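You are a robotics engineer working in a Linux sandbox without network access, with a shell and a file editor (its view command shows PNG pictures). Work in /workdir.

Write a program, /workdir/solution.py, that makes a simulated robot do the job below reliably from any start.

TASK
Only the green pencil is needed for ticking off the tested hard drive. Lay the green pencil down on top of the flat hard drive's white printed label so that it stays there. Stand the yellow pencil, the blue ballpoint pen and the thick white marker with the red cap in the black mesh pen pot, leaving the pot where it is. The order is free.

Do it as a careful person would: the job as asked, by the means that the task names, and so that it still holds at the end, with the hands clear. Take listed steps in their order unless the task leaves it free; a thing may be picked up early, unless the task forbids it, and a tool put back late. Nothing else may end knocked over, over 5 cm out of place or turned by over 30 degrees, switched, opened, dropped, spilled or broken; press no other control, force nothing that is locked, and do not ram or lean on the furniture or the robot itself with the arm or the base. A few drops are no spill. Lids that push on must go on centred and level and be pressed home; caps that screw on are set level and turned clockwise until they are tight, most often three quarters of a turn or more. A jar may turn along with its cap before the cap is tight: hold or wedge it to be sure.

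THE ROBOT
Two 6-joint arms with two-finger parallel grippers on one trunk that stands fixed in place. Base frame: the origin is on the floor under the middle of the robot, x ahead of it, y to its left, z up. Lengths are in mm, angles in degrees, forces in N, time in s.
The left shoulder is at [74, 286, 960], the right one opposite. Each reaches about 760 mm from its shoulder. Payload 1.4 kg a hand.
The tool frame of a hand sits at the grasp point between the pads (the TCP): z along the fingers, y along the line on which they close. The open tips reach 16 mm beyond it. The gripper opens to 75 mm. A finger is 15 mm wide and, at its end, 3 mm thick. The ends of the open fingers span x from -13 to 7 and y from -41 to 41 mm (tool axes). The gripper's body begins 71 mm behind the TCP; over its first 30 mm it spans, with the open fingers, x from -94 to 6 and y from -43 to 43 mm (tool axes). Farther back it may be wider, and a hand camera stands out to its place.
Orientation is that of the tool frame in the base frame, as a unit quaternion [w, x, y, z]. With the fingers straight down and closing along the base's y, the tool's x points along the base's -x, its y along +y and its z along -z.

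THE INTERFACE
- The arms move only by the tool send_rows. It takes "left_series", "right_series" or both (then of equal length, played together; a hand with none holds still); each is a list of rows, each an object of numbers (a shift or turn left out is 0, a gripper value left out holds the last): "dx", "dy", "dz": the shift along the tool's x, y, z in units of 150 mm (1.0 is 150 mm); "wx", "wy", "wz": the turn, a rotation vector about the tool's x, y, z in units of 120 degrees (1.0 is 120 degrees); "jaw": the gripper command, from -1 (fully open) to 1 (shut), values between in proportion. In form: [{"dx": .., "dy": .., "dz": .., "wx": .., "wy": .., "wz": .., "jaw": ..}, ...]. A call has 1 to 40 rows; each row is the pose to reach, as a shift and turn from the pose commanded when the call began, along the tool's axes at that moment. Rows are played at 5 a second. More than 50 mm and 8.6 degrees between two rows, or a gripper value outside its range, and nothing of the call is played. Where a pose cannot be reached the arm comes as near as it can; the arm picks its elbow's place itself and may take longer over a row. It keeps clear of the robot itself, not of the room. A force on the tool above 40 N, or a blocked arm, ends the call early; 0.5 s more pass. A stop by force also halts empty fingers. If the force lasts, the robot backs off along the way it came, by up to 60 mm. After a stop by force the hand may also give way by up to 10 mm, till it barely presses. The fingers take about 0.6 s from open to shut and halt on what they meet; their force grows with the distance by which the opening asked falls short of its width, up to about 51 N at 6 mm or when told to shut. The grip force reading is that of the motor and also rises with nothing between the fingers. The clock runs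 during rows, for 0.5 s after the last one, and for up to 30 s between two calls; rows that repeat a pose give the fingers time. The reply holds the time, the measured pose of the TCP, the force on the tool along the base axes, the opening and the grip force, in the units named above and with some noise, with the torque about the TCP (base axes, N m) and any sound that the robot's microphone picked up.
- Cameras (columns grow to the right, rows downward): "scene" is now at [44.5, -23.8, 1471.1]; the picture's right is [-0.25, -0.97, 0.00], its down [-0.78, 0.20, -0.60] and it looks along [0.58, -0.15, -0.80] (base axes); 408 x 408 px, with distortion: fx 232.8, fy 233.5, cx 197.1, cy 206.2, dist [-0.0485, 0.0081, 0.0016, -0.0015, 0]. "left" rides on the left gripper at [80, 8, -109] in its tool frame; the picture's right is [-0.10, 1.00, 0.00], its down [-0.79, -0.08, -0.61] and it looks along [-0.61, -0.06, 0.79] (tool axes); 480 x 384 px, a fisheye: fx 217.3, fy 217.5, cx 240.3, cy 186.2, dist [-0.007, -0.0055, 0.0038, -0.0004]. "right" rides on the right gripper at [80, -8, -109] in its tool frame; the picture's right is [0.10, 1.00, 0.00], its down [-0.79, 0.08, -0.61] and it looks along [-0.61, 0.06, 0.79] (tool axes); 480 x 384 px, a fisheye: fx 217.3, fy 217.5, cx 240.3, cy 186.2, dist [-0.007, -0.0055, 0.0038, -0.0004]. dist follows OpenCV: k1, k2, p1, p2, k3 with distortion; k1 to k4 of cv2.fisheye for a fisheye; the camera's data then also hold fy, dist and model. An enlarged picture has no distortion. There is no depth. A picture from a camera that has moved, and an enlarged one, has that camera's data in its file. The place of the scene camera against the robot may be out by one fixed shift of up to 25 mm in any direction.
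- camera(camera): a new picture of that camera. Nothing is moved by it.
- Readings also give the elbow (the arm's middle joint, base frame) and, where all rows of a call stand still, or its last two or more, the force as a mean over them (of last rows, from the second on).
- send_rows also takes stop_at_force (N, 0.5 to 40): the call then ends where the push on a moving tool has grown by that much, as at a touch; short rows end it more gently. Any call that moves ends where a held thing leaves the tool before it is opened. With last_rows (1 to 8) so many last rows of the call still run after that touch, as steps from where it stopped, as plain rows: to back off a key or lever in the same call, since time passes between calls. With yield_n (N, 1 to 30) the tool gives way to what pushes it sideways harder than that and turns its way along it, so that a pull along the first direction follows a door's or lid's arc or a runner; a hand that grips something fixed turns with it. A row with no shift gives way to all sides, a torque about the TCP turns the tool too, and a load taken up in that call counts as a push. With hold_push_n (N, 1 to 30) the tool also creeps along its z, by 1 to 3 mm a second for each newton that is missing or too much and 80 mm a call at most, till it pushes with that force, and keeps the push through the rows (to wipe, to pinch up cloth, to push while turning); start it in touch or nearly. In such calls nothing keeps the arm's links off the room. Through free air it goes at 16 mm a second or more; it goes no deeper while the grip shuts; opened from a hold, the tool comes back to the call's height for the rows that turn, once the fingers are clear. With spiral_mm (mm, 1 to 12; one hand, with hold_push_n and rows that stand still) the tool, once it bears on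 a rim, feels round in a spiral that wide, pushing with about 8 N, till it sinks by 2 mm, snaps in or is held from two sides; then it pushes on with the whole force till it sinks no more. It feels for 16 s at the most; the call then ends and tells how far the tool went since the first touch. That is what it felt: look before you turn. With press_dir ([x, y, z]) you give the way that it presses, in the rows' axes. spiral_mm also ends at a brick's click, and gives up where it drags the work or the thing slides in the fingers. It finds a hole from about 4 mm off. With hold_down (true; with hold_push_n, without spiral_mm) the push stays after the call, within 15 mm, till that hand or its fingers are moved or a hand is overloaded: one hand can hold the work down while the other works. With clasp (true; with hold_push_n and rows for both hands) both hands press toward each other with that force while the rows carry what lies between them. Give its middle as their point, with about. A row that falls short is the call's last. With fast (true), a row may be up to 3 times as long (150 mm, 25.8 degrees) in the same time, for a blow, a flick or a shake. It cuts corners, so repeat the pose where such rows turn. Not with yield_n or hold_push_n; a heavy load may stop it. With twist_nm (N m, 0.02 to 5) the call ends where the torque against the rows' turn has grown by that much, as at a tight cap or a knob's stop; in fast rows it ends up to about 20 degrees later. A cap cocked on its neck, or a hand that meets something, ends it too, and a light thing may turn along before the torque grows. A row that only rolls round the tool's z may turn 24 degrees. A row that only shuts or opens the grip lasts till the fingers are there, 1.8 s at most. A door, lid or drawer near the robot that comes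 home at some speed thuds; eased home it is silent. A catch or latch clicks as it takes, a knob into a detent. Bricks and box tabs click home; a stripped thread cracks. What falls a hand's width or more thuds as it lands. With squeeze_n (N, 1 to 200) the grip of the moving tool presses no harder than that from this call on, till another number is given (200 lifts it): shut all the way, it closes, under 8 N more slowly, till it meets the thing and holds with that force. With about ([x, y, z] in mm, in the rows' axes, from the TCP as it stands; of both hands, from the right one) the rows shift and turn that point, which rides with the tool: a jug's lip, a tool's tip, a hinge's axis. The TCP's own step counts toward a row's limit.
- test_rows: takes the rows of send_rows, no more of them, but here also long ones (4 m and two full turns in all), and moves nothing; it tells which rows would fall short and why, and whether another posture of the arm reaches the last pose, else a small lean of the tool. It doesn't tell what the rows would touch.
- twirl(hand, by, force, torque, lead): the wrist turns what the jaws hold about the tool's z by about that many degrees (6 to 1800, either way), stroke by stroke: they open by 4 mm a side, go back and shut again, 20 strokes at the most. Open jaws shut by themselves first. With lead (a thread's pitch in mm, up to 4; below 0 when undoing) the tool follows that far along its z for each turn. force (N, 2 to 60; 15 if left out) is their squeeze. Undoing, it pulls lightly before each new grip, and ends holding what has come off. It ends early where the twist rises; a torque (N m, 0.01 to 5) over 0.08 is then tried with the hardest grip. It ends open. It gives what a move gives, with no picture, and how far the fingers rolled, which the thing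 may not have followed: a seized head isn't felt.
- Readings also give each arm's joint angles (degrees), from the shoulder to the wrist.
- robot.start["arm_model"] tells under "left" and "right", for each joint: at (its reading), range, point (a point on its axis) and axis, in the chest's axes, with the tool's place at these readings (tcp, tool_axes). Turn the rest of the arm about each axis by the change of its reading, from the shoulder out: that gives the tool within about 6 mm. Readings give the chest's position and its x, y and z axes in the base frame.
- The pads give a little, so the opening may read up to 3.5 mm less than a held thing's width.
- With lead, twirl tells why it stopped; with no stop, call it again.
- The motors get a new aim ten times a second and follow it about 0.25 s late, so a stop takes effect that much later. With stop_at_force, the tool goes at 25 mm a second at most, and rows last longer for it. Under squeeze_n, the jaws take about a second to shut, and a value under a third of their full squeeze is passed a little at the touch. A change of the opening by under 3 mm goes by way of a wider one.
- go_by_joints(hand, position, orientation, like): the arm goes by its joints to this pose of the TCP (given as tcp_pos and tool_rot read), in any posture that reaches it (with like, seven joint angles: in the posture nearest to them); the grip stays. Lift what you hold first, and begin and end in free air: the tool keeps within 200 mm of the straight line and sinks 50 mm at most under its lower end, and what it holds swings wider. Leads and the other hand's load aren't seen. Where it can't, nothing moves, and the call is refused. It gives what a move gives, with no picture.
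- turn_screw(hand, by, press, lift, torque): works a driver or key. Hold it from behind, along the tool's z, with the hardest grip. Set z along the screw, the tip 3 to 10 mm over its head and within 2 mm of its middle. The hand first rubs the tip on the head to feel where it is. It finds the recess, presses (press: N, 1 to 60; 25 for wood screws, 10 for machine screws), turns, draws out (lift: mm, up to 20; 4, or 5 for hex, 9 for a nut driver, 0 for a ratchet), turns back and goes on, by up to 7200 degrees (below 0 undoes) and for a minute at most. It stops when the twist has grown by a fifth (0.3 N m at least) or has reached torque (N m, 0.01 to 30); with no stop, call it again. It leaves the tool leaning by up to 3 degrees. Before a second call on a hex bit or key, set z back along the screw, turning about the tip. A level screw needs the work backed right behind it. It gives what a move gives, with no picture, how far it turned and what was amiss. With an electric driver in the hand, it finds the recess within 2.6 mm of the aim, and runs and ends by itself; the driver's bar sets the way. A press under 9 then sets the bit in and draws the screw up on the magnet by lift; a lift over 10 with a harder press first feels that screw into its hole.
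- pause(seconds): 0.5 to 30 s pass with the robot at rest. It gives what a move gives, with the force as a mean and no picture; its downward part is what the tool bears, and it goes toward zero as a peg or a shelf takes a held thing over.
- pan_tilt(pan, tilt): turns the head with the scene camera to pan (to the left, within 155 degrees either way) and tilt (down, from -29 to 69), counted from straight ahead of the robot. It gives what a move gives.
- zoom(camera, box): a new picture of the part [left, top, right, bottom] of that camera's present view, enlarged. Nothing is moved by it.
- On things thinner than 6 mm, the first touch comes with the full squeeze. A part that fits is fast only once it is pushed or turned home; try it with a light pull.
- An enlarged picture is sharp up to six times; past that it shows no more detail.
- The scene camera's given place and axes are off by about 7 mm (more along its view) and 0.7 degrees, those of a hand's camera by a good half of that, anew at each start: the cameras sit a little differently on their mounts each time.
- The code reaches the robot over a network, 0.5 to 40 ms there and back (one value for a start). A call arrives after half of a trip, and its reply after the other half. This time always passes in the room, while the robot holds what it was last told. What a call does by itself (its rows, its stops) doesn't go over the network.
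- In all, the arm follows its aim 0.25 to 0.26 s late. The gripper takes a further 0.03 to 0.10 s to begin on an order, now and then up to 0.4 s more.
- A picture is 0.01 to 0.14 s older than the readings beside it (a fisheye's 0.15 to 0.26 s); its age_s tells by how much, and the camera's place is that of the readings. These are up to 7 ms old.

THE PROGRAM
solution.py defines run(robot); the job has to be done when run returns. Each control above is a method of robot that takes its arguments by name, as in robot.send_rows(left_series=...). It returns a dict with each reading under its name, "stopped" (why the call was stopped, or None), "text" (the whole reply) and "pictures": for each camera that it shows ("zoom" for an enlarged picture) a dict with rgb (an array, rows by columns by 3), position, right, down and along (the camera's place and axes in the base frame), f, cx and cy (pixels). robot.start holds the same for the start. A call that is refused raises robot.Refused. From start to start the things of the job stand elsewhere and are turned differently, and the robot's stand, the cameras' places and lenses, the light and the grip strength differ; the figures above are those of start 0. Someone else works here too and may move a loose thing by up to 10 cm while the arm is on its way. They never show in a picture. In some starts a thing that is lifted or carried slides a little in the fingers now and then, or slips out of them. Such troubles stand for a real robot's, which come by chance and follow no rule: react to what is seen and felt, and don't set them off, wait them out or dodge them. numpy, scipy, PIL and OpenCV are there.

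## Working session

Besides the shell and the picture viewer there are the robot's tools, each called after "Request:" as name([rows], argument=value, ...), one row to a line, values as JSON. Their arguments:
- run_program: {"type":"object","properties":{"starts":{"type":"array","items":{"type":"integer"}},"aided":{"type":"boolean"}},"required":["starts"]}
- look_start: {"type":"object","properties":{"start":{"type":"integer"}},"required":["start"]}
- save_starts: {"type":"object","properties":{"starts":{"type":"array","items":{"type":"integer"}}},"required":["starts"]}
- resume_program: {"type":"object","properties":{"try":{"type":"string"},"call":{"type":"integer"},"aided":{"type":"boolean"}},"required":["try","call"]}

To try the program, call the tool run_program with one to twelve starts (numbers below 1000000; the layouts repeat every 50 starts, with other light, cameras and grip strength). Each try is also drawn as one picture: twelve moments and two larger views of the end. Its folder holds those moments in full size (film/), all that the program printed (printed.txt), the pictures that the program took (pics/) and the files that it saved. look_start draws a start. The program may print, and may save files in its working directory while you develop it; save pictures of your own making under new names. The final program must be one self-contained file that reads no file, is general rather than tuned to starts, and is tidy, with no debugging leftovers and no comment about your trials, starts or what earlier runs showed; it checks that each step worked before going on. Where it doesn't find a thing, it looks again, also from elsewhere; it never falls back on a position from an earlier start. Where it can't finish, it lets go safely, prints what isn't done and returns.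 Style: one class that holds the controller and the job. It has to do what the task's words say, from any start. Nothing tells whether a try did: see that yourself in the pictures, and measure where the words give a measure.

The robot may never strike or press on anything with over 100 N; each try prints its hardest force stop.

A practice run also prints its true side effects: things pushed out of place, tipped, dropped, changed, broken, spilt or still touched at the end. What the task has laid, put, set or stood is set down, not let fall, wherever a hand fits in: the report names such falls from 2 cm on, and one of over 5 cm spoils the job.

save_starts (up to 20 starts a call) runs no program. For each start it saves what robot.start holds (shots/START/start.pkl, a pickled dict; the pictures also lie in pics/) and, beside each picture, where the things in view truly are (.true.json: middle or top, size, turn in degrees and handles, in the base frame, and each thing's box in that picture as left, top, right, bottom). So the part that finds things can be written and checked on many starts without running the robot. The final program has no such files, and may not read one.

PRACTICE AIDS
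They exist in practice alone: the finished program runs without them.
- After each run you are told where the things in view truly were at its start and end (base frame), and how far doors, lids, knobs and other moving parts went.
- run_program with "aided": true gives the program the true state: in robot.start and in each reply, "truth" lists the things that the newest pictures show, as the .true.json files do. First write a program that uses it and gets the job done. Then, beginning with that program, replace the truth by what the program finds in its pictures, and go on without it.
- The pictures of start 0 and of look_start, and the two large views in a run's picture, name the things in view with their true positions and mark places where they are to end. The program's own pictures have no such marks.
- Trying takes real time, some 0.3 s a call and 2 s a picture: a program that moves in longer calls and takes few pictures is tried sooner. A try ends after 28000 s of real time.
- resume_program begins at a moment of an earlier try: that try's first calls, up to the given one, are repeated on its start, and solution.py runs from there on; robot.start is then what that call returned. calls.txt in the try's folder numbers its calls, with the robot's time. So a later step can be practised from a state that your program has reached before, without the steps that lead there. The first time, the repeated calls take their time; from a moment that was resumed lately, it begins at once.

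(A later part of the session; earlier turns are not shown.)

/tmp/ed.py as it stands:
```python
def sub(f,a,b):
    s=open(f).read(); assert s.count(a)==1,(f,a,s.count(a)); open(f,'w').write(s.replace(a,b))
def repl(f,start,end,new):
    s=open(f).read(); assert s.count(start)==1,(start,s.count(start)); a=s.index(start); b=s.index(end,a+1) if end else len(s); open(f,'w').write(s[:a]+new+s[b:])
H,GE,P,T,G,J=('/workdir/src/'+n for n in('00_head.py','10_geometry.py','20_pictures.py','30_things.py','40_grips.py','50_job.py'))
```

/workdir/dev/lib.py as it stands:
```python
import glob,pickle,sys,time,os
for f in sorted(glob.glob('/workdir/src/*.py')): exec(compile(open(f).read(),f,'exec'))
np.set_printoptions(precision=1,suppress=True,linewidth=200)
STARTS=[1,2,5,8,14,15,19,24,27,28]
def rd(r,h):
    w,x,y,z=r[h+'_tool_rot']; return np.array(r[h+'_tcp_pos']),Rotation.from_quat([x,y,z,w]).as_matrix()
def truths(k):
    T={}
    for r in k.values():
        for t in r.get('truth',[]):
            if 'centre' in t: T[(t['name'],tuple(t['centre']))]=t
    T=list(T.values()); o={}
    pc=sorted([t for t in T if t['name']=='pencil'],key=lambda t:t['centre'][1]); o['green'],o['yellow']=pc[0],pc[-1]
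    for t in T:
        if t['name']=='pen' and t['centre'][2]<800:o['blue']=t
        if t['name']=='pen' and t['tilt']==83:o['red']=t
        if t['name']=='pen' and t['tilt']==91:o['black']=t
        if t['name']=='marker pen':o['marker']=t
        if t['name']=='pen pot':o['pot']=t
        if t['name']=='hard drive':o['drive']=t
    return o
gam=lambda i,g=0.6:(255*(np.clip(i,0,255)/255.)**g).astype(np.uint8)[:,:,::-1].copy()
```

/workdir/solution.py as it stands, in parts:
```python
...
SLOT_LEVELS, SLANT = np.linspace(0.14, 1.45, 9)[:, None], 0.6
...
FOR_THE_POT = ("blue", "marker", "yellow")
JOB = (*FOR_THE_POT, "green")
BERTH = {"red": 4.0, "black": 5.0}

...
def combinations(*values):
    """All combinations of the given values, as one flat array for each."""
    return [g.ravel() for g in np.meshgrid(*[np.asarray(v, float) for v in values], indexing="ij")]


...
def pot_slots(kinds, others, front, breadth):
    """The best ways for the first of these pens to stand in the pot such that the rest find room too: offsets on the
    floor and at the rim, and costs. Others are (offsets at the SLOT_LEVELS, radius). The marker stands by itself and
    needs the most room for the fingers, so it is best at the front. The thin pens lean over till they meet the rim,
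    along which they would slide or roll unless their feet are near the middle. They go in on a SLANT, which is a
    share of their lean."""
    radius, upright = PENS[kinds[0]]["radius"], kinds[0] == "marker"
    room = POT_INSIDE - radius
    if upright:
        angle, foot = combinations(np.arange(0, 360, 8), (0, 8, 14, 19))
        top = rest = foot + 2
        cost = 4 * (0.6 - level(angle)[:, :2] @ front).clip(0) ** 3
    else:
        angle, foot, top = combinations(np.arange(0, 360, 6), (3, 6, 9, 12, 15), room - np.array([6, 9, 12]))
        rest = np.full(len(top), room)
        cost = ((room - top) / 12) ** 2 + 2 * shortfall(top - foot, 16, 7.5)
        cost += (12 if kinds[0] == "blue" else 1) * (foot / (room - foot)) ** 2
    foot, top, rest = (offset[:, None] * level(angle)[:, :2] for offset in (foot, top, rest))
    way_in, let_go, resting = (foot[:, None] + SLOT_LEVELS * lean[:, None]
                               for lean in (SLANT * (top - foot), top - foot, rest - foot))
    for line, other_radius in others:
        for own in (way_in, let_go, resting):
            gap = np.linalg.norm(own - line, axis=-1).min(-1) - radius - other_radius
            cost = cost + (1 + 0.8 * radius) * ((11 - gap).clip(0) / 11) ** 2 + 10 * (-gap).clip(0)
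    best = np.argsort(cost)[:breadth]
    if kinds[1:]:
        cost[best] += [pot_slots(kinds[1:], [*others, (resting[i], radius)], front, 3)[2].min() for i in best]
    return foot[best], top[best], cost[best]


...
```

```bash
cd /workdir && cat src/50_job.py | sed -n '365,900p'; diff src_v4/40_grips.py src/40_grips.py
```

```text
            pen = find_standing_pen(views, kind, self.pot, self.standing)
            if before and pen_score(views, kind, before["centre"], before["direction"]) > pen["score"] - 0.1:
                pen = dict(before, score=pen["score"])
            if pen["score"] > (0.25 if before else 0.33):
                self.standing[kind] = pen
                self.lying.pop(kind, None)
        if "black" not in self.standing:
            self.standing["black"] = find_leaning_pen(views, "black", self.pot, self.standing)
        self.pot_checked = True

    def search(self):
        """Seeks what is missing on the map and then with the hands' cameras, which see behind things."""
        self.note_things(self.map)
        for hand, y in product(self.free_hands(), (380, 200, 20)):
            if self.missing():
                middle = np.array([self.edge[0] + 170, y * np.sign(ARM_BASE[hand][1]), BENCH_Z])
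                self.park(OTHER[hand])
                view = self.watch(hand, middle + 80 * level(np.arange(0, 360, 90)), [self.scene["position"]])
                if view is not None:
                    self.pot_seen = self.pot_seen or self.note_pot([view])
                    self.note_things(view)

    # ------------------------------------------------------------ planning

    def landing_costs(self, grip, centres, directions, rolls):
        """For each pose of a lying pen and each roll about it: the tool's pose and the cost of reaching it."""
        directions, rolls = np.broadcast_arrays(directions[:, None], np.array(rolls, float)[:, None])
        tcp, axes = holding_poses(grip, centres[:, None], directions, turn((directions * rolls).reshape(-1, 3)).reshape(
            *rolls.shape, 3) @ -UP)
        cost = np.maximum(self.reach_cost(grip["hand"], tcp, axes), self.reach_cost(grip["hand"], tcp + 75 * UP, axes))
        return tcp, axes, cost + (rolls[..., 0] / (3.5 + PENS[grip["kind"]]["radius"])) ** 2

    def best_landing(self, grip, centres, directions, extra, rolls, obstacles):
        """The best of the ways to have the gripped pen lie at one of the poses: (cost, tool pose)."""
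        tcp, axes, cost = self.landing_costs(grip, centres, directions, rolls)
        cost = cost + np.reshape(extra, (-1, 1))
        best = np.unravel_index(np.argsort(cost, axis=None)[:min(40, max(np.isfinite(cost).sum(), 1))], cost.shape)
        tcp, axes, cost = tcp[best], axes[best], cost[best]
        balls = hand_balls(2 * PENS[grip["kind"]]["radius"] + 16)
        gaps = [self.clearance(grip["hand"], tcp + rise * UP, axes, balls, obstacles, True) for rise in (0, 35, 70)]
        cost = cost + 8 * shortfall(np.min(gaps, 0), 16, 0)
        i = cost.argmin()
        return cost[i], (tcp[i], axes[i])

    def around_pen(self, hand, kind):
        """What a hand has to keep clear of as it picks a pen, which may lie on the drive."""
        return self.obstacles(hand, [kind, "drive"] if self.lying[kind]["centre"][2] > DRIVE_TOP else [kind])

    def best_pick(self, grip, obstacles):
        pen = self.lying[grip["kind"]]
        return self.best_landing(grip, pen["centre"][None], pen["direction"][None], grip["cost"],
                                 (0, -4, 4, -8, 8, -12, 12, -16, 16), obstacles)

    def slots_for(self, kind):
        """Ways for the pen to stand in the pot: centres, ways up and costs."""
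        others = []
        for other, pen in self.standing.items():
            line = on_plane(pen["centre"], pen["direction"], POT_FLOOR + SLOT_LEVELS * (POT_RIM - POT_FLOOR))
            others.append(((line - self.pot)[:, :2], PENS[other]["radius"] + BERTH.get(other, 0) / 2))
        to_come = [other for other in FOR_THE_POT if other != kind and other not in self.standing]
        foot, top, cost = pot_slots([kind, *to_come], others, -unit(self.pot[:2]), 160)
        return *standing_pose(kind, self.pot, foot, top), cost - cost.min()

    def hover_height(self):
        """How far above the pot's floor a pen's foot clears the pens in it."""
        return max([POT_RIM + 48, *(pen_axis(*item)[:, 2].max() for item in self.standing.items())]) + 18 - POT_FLOOR

    def best_insertion(self, grip, slots, obstacles, seen=None):
        """The best way to lower the gripped pen into the pot: (cost, tool pose, the way up from there). A hand whose
        pen has been seen had better stay as it is; one whose pen did not show leaves the scene camera's way."""
        hand, rise = grip["hand"], self.hover_height()
        centres, ups, slot_cost = slots
        slot, azimuth = combinations(np.argsort(slot_cost)[:80], np.arange(-130, 131, 6))
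        slot = slot.astype(int)
        tcp, axes = holding_poses(grip, centres[slot], -grip["end"] * ups[slot], level(azimuth))
        way = UP + SLANT * (ups[slot] / ups[slot, 2:] - UP)
        cost = slot_cost[slot] + np.max([self.reach_cost(hand, tcp + k * way, axes) for k in (0, rise + 25)], 0)
        in_the_way = (level(azimuth) @ level(bearing(self.pot - self.scene["position"]))).clip(0) ** 12
        cost += in_the_way * (12 if seen is False else 1)
        if seen:
            here = self.pose(hand)
            cost += np.linalg.norm(rotvec(axes @ here[1].T), axis=1) / 10
            cost += np.linalg.norm((tcp + rise * way - here[0])[:, :2], axis=1) / 15
        best = np.argsort(cost)[:min(1100, max(np.isfinite(cost).sum(), 1))]
        balls = hand_balls(2 * PENS[grip["kind"]]["radius"] + 6)
        gaps = [self.clearance(hand, (tcp + k * way)[best], axes[best], balls, obstacles) for k in (-4, 20)]
        cost = cost[best] + 14 * shortfall(np.min(gaps, 0), 10, -3)
        i = best[cost.argmin()]
        return cost.min(), (tcp[i], axes[i]), way[i]

    def label_spots(self, hand):
        """Ways for the pencil to lie across the label's middle: centres, directions and costs."""
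        headings = self.label["heading"] + np.arange(0, 360, 7.5)
        centres = np.tile(self.label["centre"] + PENS["green"]["radius"] * UP, (len(headings), 1))
        ends = centres[:, None] + level(headings)[:, None] * np.array([-86, -74, -62, 62, 74, 86])[:, None]
        gap = distance_to(self.obstacles(hand, ("green", "drive")), ends + 6 * UP).min(-1)
        aslant = np.sin(np.radians(headings - self.label["heading"])) ** 2
        return centres, level(headings), 6 * shortfall(gap, 16, 4) + aslant

    def free_spots(self, hand, kind):
        """Ways for a pen to lie on bare bench: centres, directions and costs."""
        x, y, heading = combinations(np.arange(30, 200, 30), np.arange(-420, 421, 35), np.arange(0, 360, 20))
        centres = np.stack([x + self.edge[0] + self.edge[1] * y, y, np.full(len(x), BENCH_Z + PENS[kind]["radius"])], 1)
        line = centres[:, None] + level(heading)[:, None] * np.linspace(-0.5, 0.5, 9)[:, None] * PENS[kind]["length"]
        inside = (line[..., 0] - self.edge[0] - self.edge[1] * line[..., 1]).min(-1)
        cost = 4 * shortfall(distance_to(self.obstacles(hand, [kind]), line).min(-1), 70, 22)
        cost += 3 * shortfall(inside, 50, 8)
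        free = np.isfinite(cost)
        return centres[free], level(heading[free]), cost[free]

    def plan(self, kind):
        """The grip for the pen; if no good one does the job from where it lies, with spots to lay it on first."""
        pen = PENS[kind]
        middle = [(pen["length"] / 2, 1), (pen["length"] / 2, -1)]
        obstacles = {hand: self.around_pen(hand, kind) for hand in OTHER}
        if kind == "green":
            spots = {hand: self.label_spots(hand) for hand in OTHER}
            choices = list(grips(kind, middle))
        else:
            spots = self.slots_for(kind)
            choices = list(grips(kind, zip(pen["grips"], (1, -1))))

        @cache
        def onward(i):
            grip, hand = choices[i], choices[i]["hand"]
            if kind == "green":
                return self.best_landing(grip, *spots[hand], LAYING_ROLLS, self.obstacles(hand, (kind, "drive")))[0]
            return self.best_insertion(grip, spots, obstacles[hand])[0] + 2 * ((kind, grip["end"]) == ("blue", -1))

        def pick_cost(grip):
            return self.best_pick(grip, obstacles[grip["hand"]])[0] + self.grips_tried[kind, grip["hand"], grip["end"]]

        picks = [pick_cost(grip) for grip in choices]
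        cost, i = min((pick + (onward(i) if np.isfinite(pick) else 0), i) for i, pick in enumerate(picks))
        options = [(cost, choices[i], None)]
        effort = 4 * self.tries[kind] - 1.5
        if cost > effort + 0.5:
            centres, directions, extra = self.free_spots("left", kind)
            extra += np.linalg.norm(centres - self.lying[kind]["centre"], axis=1) / 400
            extra += np.min([self.landing_costs(grip, centres, directions, [0])[2][:, 0] + grip["cost"] + onward(i)
                             for i, grip in enumerate(choices)], 0)
            for grip in grips(kind, product(pen["length"] * np.array([0.2, 0.5, 0.8]), (1, -1))):
                cost = pick_cost(grip)
                if np.isfinite(cost):
                    cost += self.best_landing(grip, centres, directions, extra, (0, -6, 6), obstacles[grip["hand"]])[0]
                    options.append((cost + effort, grip, (centres, directions, extra)))
        cost, grip, spots = min(options, key=lambda option: option[0])
        if not np.isfinite(cost):
            raise RuntimeError(f"no way to reach the {pen['name']}")
        return dict(grip, spots=spots, tries=0)

    # ------------------------------------------------------------ handling

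    def pick(self, grip):
        hand, kind = grip["hand"], grip["kind"]
        name, thickness = PENS[kind]["name"], 2 * PENS[kind]["radius"]
        obstacles = self.around_pen(hand, kind)
        tcp, axes = self.best_pick(grip, obstacles)[1]
        self.travel(hand, [(tcp + 75 * UP, axes)], FULL_OPENING)
        self.come_down(hand, (tcp, axes), [50])
        view, pen = self.look(hand) or self.look_from_higher(hand), self.lying[kind]
        seen = settle_lying_pen(view, kind, pen["centre"], bearing(pen["direction"]))
        astray = np.linalg.norm(pen_axis(kind, seen) - pen_axis(kind, pen), axis=1).max()
        if seen["score"] < 0.4 or astray > 18:
            raise RuntimeError(f"the {name} is not where it was")
        pen = self.lying[kind] = seen if astray > 7 else pen
        cost, goal = self.best_pick(grip, obstacles)
        if not np.isfinite(cost):
            raise RuntimeError(f"the {name} is out of this grip's reach")
        self.set_opening(hand, thickness + 16)
        self.touch_down(hand, goal, [36, 22, 9])
        self.set_opening(hand, 0)
        if not -4.5 < self.opening(hand) - thickness < 5:
            self.set_opening(hand, thickness + 16)
            raise RuntimeError(f"the {hand} hand has missed the {name}")
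        slip = (goal[0] - self.pose(hand)[0]) @ pen["direction"]
        self.held[hand] = dict(grip, centre=grip["centre"] + slip * grip["direction"])
        del self.lying[kind]
        self.shift(hand, 85 * UP)

    def let_go(self, hand, slack, rise):
        self.set_opening(hand, 2 * (PENS[self.held[hand]["kind"]]["radius"] + slack))
        self.held[hand] = None
        self.shift(hand, rise * UP)

    def lay(self, hand, spots, onto_label=False):
        """Lays the held pen on the best of the spots."""
        grip = self.held[hand]
        cost, goal = self.best_landing(grip, *spots, LAYING_ROLLS, self.obstacles(hand, ["drive"] * onto_label))
        if not np.isfinite(cost):
            raise RuntimeError(f"no place to lay the {PENS[grip['kind']]['name']}")
        self.travel(hand, [(goal[0] + 75 * UP, goal[1])])
        self.come_down(hand, goal, [50])
        view = self.look(hand) or self.look_from_higher(hand)
        if onto_label and not shows_label(view, self.label):
            raise RuntimeError("the label is not where it was")
        self.touch_down(hand, goal, [36, 24, 12])
        self.let_go(hand, 4, 85)

    def held_pen(self, hand):
        grip, (tcp, axes) = self.held[hand], self.pose(hand)
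        return dict(centre=tcp + axes @ grip["centre"], direction=axes @ grip["direction"])

    def check_held_pen(self, hand, goal):
        """Corrects the hand's place and the pen's place in it by what the other cameras show, if they show it."""
        grip, (tcp, axes), pen = self.held[hand], self.pose(hand), self.held_pen(hand)
        points = np.concatenate([self.pot_space(0)[::6], pen_axis(grip["kind"], pen, 9)])
        views = self.pot_views(points, [goal])
        point = tcp + axes @ grip["point"]
        pen = find_held_pen(views, grip["kind"], pen, point, axes)
        if pen is None:
            return False
        off = pen["centre"] + (grip["point"] - grip["centre"]) @ grip["direction"] * pen["direction"] - point
        slid = np.clip(off @ pen["direction"] / 3, -5, 5) * pen["direction"]
        self.error[hand] = self.error[hand][0] + off - slid, self.error[hand][1]
        grip.update(centre=axes.T @ (pen["centre"] - tcp - off + slid), direction=axes.T @ pen["direction"])
        return True

    def insert(self, hand):
        """Stands the held pen in the pot, once the other hand has seen it close over its place there."""
        grip, seen, rise = self.held[hand], None, self.hover_height()
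        kind, slots = grip["kind"], self.slots_for(grip["kind"])
        for _ in range(5):
            cost, goal, way = self.best_insertion(grip, slots, self.obstacles(hand), seen)
            if not np.isfinite(cost):
                break
            tcp, axes = self.pose(hand)
            aside = np.linalg.norm((goal[0] + rise * way - tcp)[:2])
            if seen and aside < 20 and np.linalg.norm(rotvec(goal[1] @ axes.T)) < 9:
                self.lower_into_pot(hand, goal, way)
                return
            self.travel(hand, [(goal[0] + (rise + 25) * way, goal[1])])
            self.come_down(hand, goal, [rise + 10 * (seen is None)], way)
            seen = self.check_held_pen(hand, goal)
        raise RuntimeError(f"no way to stand the {PENS[kind]['name']} in the pot")

    def lower_into_pot(self, hand, goal, way):
        kind, rise, self.pot_checked = self.held[hand]["kind"], self.hover_height(), False
        self.touch_down(hand, goal, [rise + 14, rise, *np.linspace(rise - 14, 11, 9)], way)
        if self.pose(hand)[0][2] - goal[0][2] > 12:
            raise RuntimeError(f"the {PENS[kind]['name']} does not go down to the pot's floor")
        room = self.clearance(hand, *self.pose(hand), hand_balls(2 * PENS[kind]["radius"]), self.obstacles(hand))
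        self.standing[kind] = self.held_pen(hand)
        self.let_go(hand, np.clip(room - 8, 3, 8), 90)

    # ------------------------------------------------------------ the job

    def undone(self):
        kinds = [kind for kind in FOR_THE_POT if kind not in self.standing]
        pencil = self.lying.get("green")
        if not (pencil and self.label) or (np.abs(on_label(self.label, pencil["centre"])) > LABEL_SIZE / 2 - 12).any():
            kinds.append("green")
        return kinds

    def take_stock(self):
        """Finds out where everything is now."""
        self.survey()
        if self.pot_seen and (not self.pot_checked or set(self.missing()) & set(FOR_THE_POT)):
            self.check_pot()
        self.search()
        if self.pot_seen and not self.pot_checked:
            self.check_pot()
        for hand in OTHER:
            self.park(hand)

    def place_missing(self, kind):
        return ("label" if kind == "green" else "pot") in self.missing()

    def deliver(self, hand):
        """Takes the held pen to its place, or lays it on the bench to be gripped anew."""
        grip = self.held[hand]
        kind, grip["tries"] = grip["kind"], grip["tries"] + 1
        if grip["tries"] > 2 or self.place_missing(kind):
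            self.lay(hand, self.free_spots(hand, kind))
        elif grip["spots"] is not None:
            self.lay(hand, grip["spots"])
        elif kind == "green":
            self.lay(hand, self.label_spots(hand), onto_label=True)
        else:
            self.insert(hand)

    def step(self):
        """Does the next thing; False if there is nothing left to try."""
        self.take_stock()
        if not any(self.held.values()):
            kinds = [kind for kind in self.undone() if self.tries[kind] < 6]
            if not kinds:
                return False
            kind = min(kinds, key=lambda kind: self.tries[kind] // 3)
            if kind in self.missing() or self.place_missing(kind):
                self.tries[kind] += 3
                raise RuntimeError("not in sight: " + ", ".join(self.missing()))
            self.tries[kind] += 1
            grip = self.plan(kind)
            self.grips_tried[kind, grip["hand"], grip["end"]] += 1
            self.pick(grip)
        self.deliver(next(hand for hand in OTHER if self.held[hand]))
        return True

    def recover(self):
        """Takes the hands straight up, and sets their commands to where they are."""
        for hand in OTHER:
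            if self.held[hand] is not None:
                self.set_opening(hand, 0)
            tcp = self.pose(hand)[0]
            over_pot = self.pot is not None and np.linalg.norm((tcp - self.pot)[:2]) < 2 * POT_OUTSIDE
            self.shift(hand, max((1090 if over_pot else 860) - tcp[2], 0) * UP)
            self.aim[hand] = self.reading(hand)
            self.now = self.robot.go_by_joints(hand=hand, position=self.now[hand + "_tcp_pos"],
                                               orientation=self.now[hand + "_tool_rot"],
                                               like=self.now[hand + "_joint angles"])

    def work(self):
        troubles = (RuntimeError, ValueError, self.robot.Refused)
        for _ in range(24):
            try:
                if not self.step():
                    break
            except troubles as trouble:
                print("Trying again:", trouble)
                for _ in range(3):
                    with suppress(*troubles):
                        self.recover()
                        break
        for hand in OTHER:
            with suppress(*troubles):
                if self.held[hand] is not None:
                    self.lay(hand, self.free_spots(hand, self.held[hand]["kind"]))
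                self.park(hand)
        print("Not done: " + ", ".join(PENS[kind]["name"] for kind in self.undone()) if self.undone() else "Done.")


def run(robot):
    PenTidier(robot).work()
52c52,53
<     along which the round one would roll unless its foot is near the middle."""
---
>     along which they would slide or roll unless their feet are near the middle. They go in on a SLANT, which is a
>     share of their lean."""
60c61
<         angle, foot, top = combinations(np.arange(0, 360, 6), (3, 6, 9, 12, 15, 18), room - np.array([6, 9, 12]))
---
>         angle, foot, top = combinations(np.arange(0, 360, 6), (3, 6, 9, 12, 15), room - np.array([6, 9, 12]))
65c66,67
<     way_in, let_go, resting = (foot[:, None] + SLOT_LEVELS * (end - foot)[:, None] for end in (foot, top, rest))
---
>     way_in, let_go, resting = (foot[:, None] + SLOT_LEVELS * lean[:, None]
>                                for lean in (SLANT * (top - foot), top - foot, rest - foot))
67c69
<         for own, weight in ((way_in, 5), (let_go, 5), (resting, 4)):
---
>         for own in (way_in, let_go, resting):
69c71
<             cost = cost + weight * ((11 - gap).clip(0) / 11) ** 2 + 10 * (-gap).clip(0)
---
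>             cost = cost + (1 + 0.8 * radius) * ((11 - gap).clip(0) / 11) ** 2 + 10 * (-gap).clip(0)
```

```bash
cd /workdir && cp -r src src_v5 && python - <<'EOF'
exec(open('/tmp/ed.py').read())
sub(G, '''        angle, foot, top = combinations(np.arange(0, 360, 6), (3, 6, 9, 12, 15), room - np.array([6, 9, 12]))
''', '''        angle, foot, top = combinations(np.arange(0, 360, 6), (3, 6, 9, 13, 16, 19), room - np.array([6, 9, 12]))
''')
sub(G, '''        cost += (12 if kinds[0] == "blue" else 1) * (foot / (room - foot)) ** 2
''', '''        cost += 12 * (foot / (room - foot)) ** 2 if kinds[0] == "blue" else ((foot - 18) / 4.5) ** 2
''')
sub(G, '''needs the most room for the fingers, so it is best at the front. The thin pens lean over till they meet the rim,
    along which they would slide or roll unless their feet are near the middle. They go in on a SLANT, which is a
    share of their lean."""''', '''needs the most room for the fingers, so it is best at the front. The thin pens lean over till they meet the rim.
    The round one would roll along it unless its foot is near the middle; the long pencil's foot would slide if it
    leant that much. They go in on a SLANT, which is a share of their lean."""''')
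sub(J, '''if self.tries[kind] < 6]''', '''if self.tries[kind] < 2 * TRIES_IN_A_ROW]''')
sub(J, '''key=lambda kind: self.tries[kind] // 3)''', '''key=lambda kind: self.tries[kind] // TRIES_IN_A_ROW)''')
sub(J, '''                self.tries[kind] += 3
''', '''                self.tries[kind] += TRIES_IN_A_ROW
''')
sub(J, '''for _ in range(24):''', '''for _ in range(36):''')
sub(H, '''JOB = (*FOR_THE_POT, "green")
''', '''JOB, TRIES_IN_A_ROW = (*FOR_THE_POT, "green"), 5
''')
EOF
dev/mk.sh; grep -n "TRIES_IN" solution.py; cat dev/mk.sh; (python dev/t_plan.py 0 3 & python dev/t_plan.py 12 7 & wait) 2>&1 | tail -40
```

```text
1616 solution.py
66:JOB, TRIES_IN_A_ROW = (*FOR_THE_POT, "green"), 5
1462:            kinds = [kind for kind in self.undone() if self.tries[kind] < 2 * TRIES_IN_A_ROW]
1465:            kind = min(kinds, key=lambda kind: self.tries[kind] // TRIES_IN_A_ROW)
1467:                self.tries[kind] += TRIES_IN_A_ROW
#!/bin/sh
cd /workdir
if [ "$1" = final ]; then cat src/*.py > solution.py; else cat src/*.py dev/hooks.py > solution.py; fi
python3 -m py_compile solution.py && wc -l solution.py
12 b: r+1 a0 p0.0 >> l+1 a10 p1.7 i0.0 gap11 az-88 s10 l14@42 | m: l+1 a0 p0.0 i0.3 gap12 az26 s9 l1@-168 | y: r+1 a20 p0.6 i0.4 gap11 az58 s8 l5@-12 | g: r+1 a-30 p1.4 l0.2 19
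0 b: r+1 a-10 p0.4 i4.5 gap3 az44 s10 l10@54 | m: l-1 a-10 p0.3 >> l+1 a0 p0.1 i0.7 gap11 az-16 s9 l1@-152 | y: r+1 a-10 p0.5 i1.5 gap10 az2 s9 l5@-6 | g: r+1 a10 p0.2 l0.5 21
3 b: r+1 a-10 p1.0 i5.0 gap5 az2 s9 l10@6 | m: l-1 a0 p0.0 i0.0 gap13 az-52 s9 l1@168 | y: l+1 a0 p0.0 i0.1 gap12 az-40 s8 l5@-48 | g: r-1 a-20 p0.6 l0.0 16
7 b: r-1 a0 p0.0 >> l+1 a20 p0.7 i3.3 gap7 az-62 s8 l14@-30 | m: l-1 a10 p0.2 i0.3 gap12 az-28 s9 l1@-176 | y: l-1 a0 p0.0 >> r+1 a0 p0.0 i0.2 gap12 az62 s9 l5@30 | g: r+1 a0 p0.0 l0.0 26
```

```bash
cd /workdir && python - <<'EOF'
exec(open('/tmp/ed.py').read())
sub(G, '(3, 6, 9, 13, 16, 19)', 'np.arange(3, 19, 3)')
sub(G, '((foot - 18) / 4.5) ** 2', '((foot - 17) / 4) ** 2')
EOF
dev/mk.sh; (python dev/t_plan.py 0 & python dev/t_plan.py 12 & wait) 2>&1 | tail -40
```

```text
1616 solution.py
12 b: r+1 a0 p0.0 >> l+1 a10 p1.7 i0.0 gap11 az-88 s10 l14@42 | m: l+1 a0 p0.0 i0.3 gap12 az26 s9 l1@-168 | y: r+1 a20 p0.6 i0.4 gap13 az58 s7 l6@-6 | g: r+1 a-30 p1.4 l0.2 21
0 b: r+1 a-10 p0.4 i4.4 gap3 az44 s10 l10@54 | m: l-1 a-10 p0.3 >> l+1 a0 p0.1 i0.7 gap11 az-16 s9 l1@-152 | y: r+1 a-10 p0.5 i1.5 gap10 az2 s8 l6@-6 | g: r+1 a10 p0.2 l0.5 22
```

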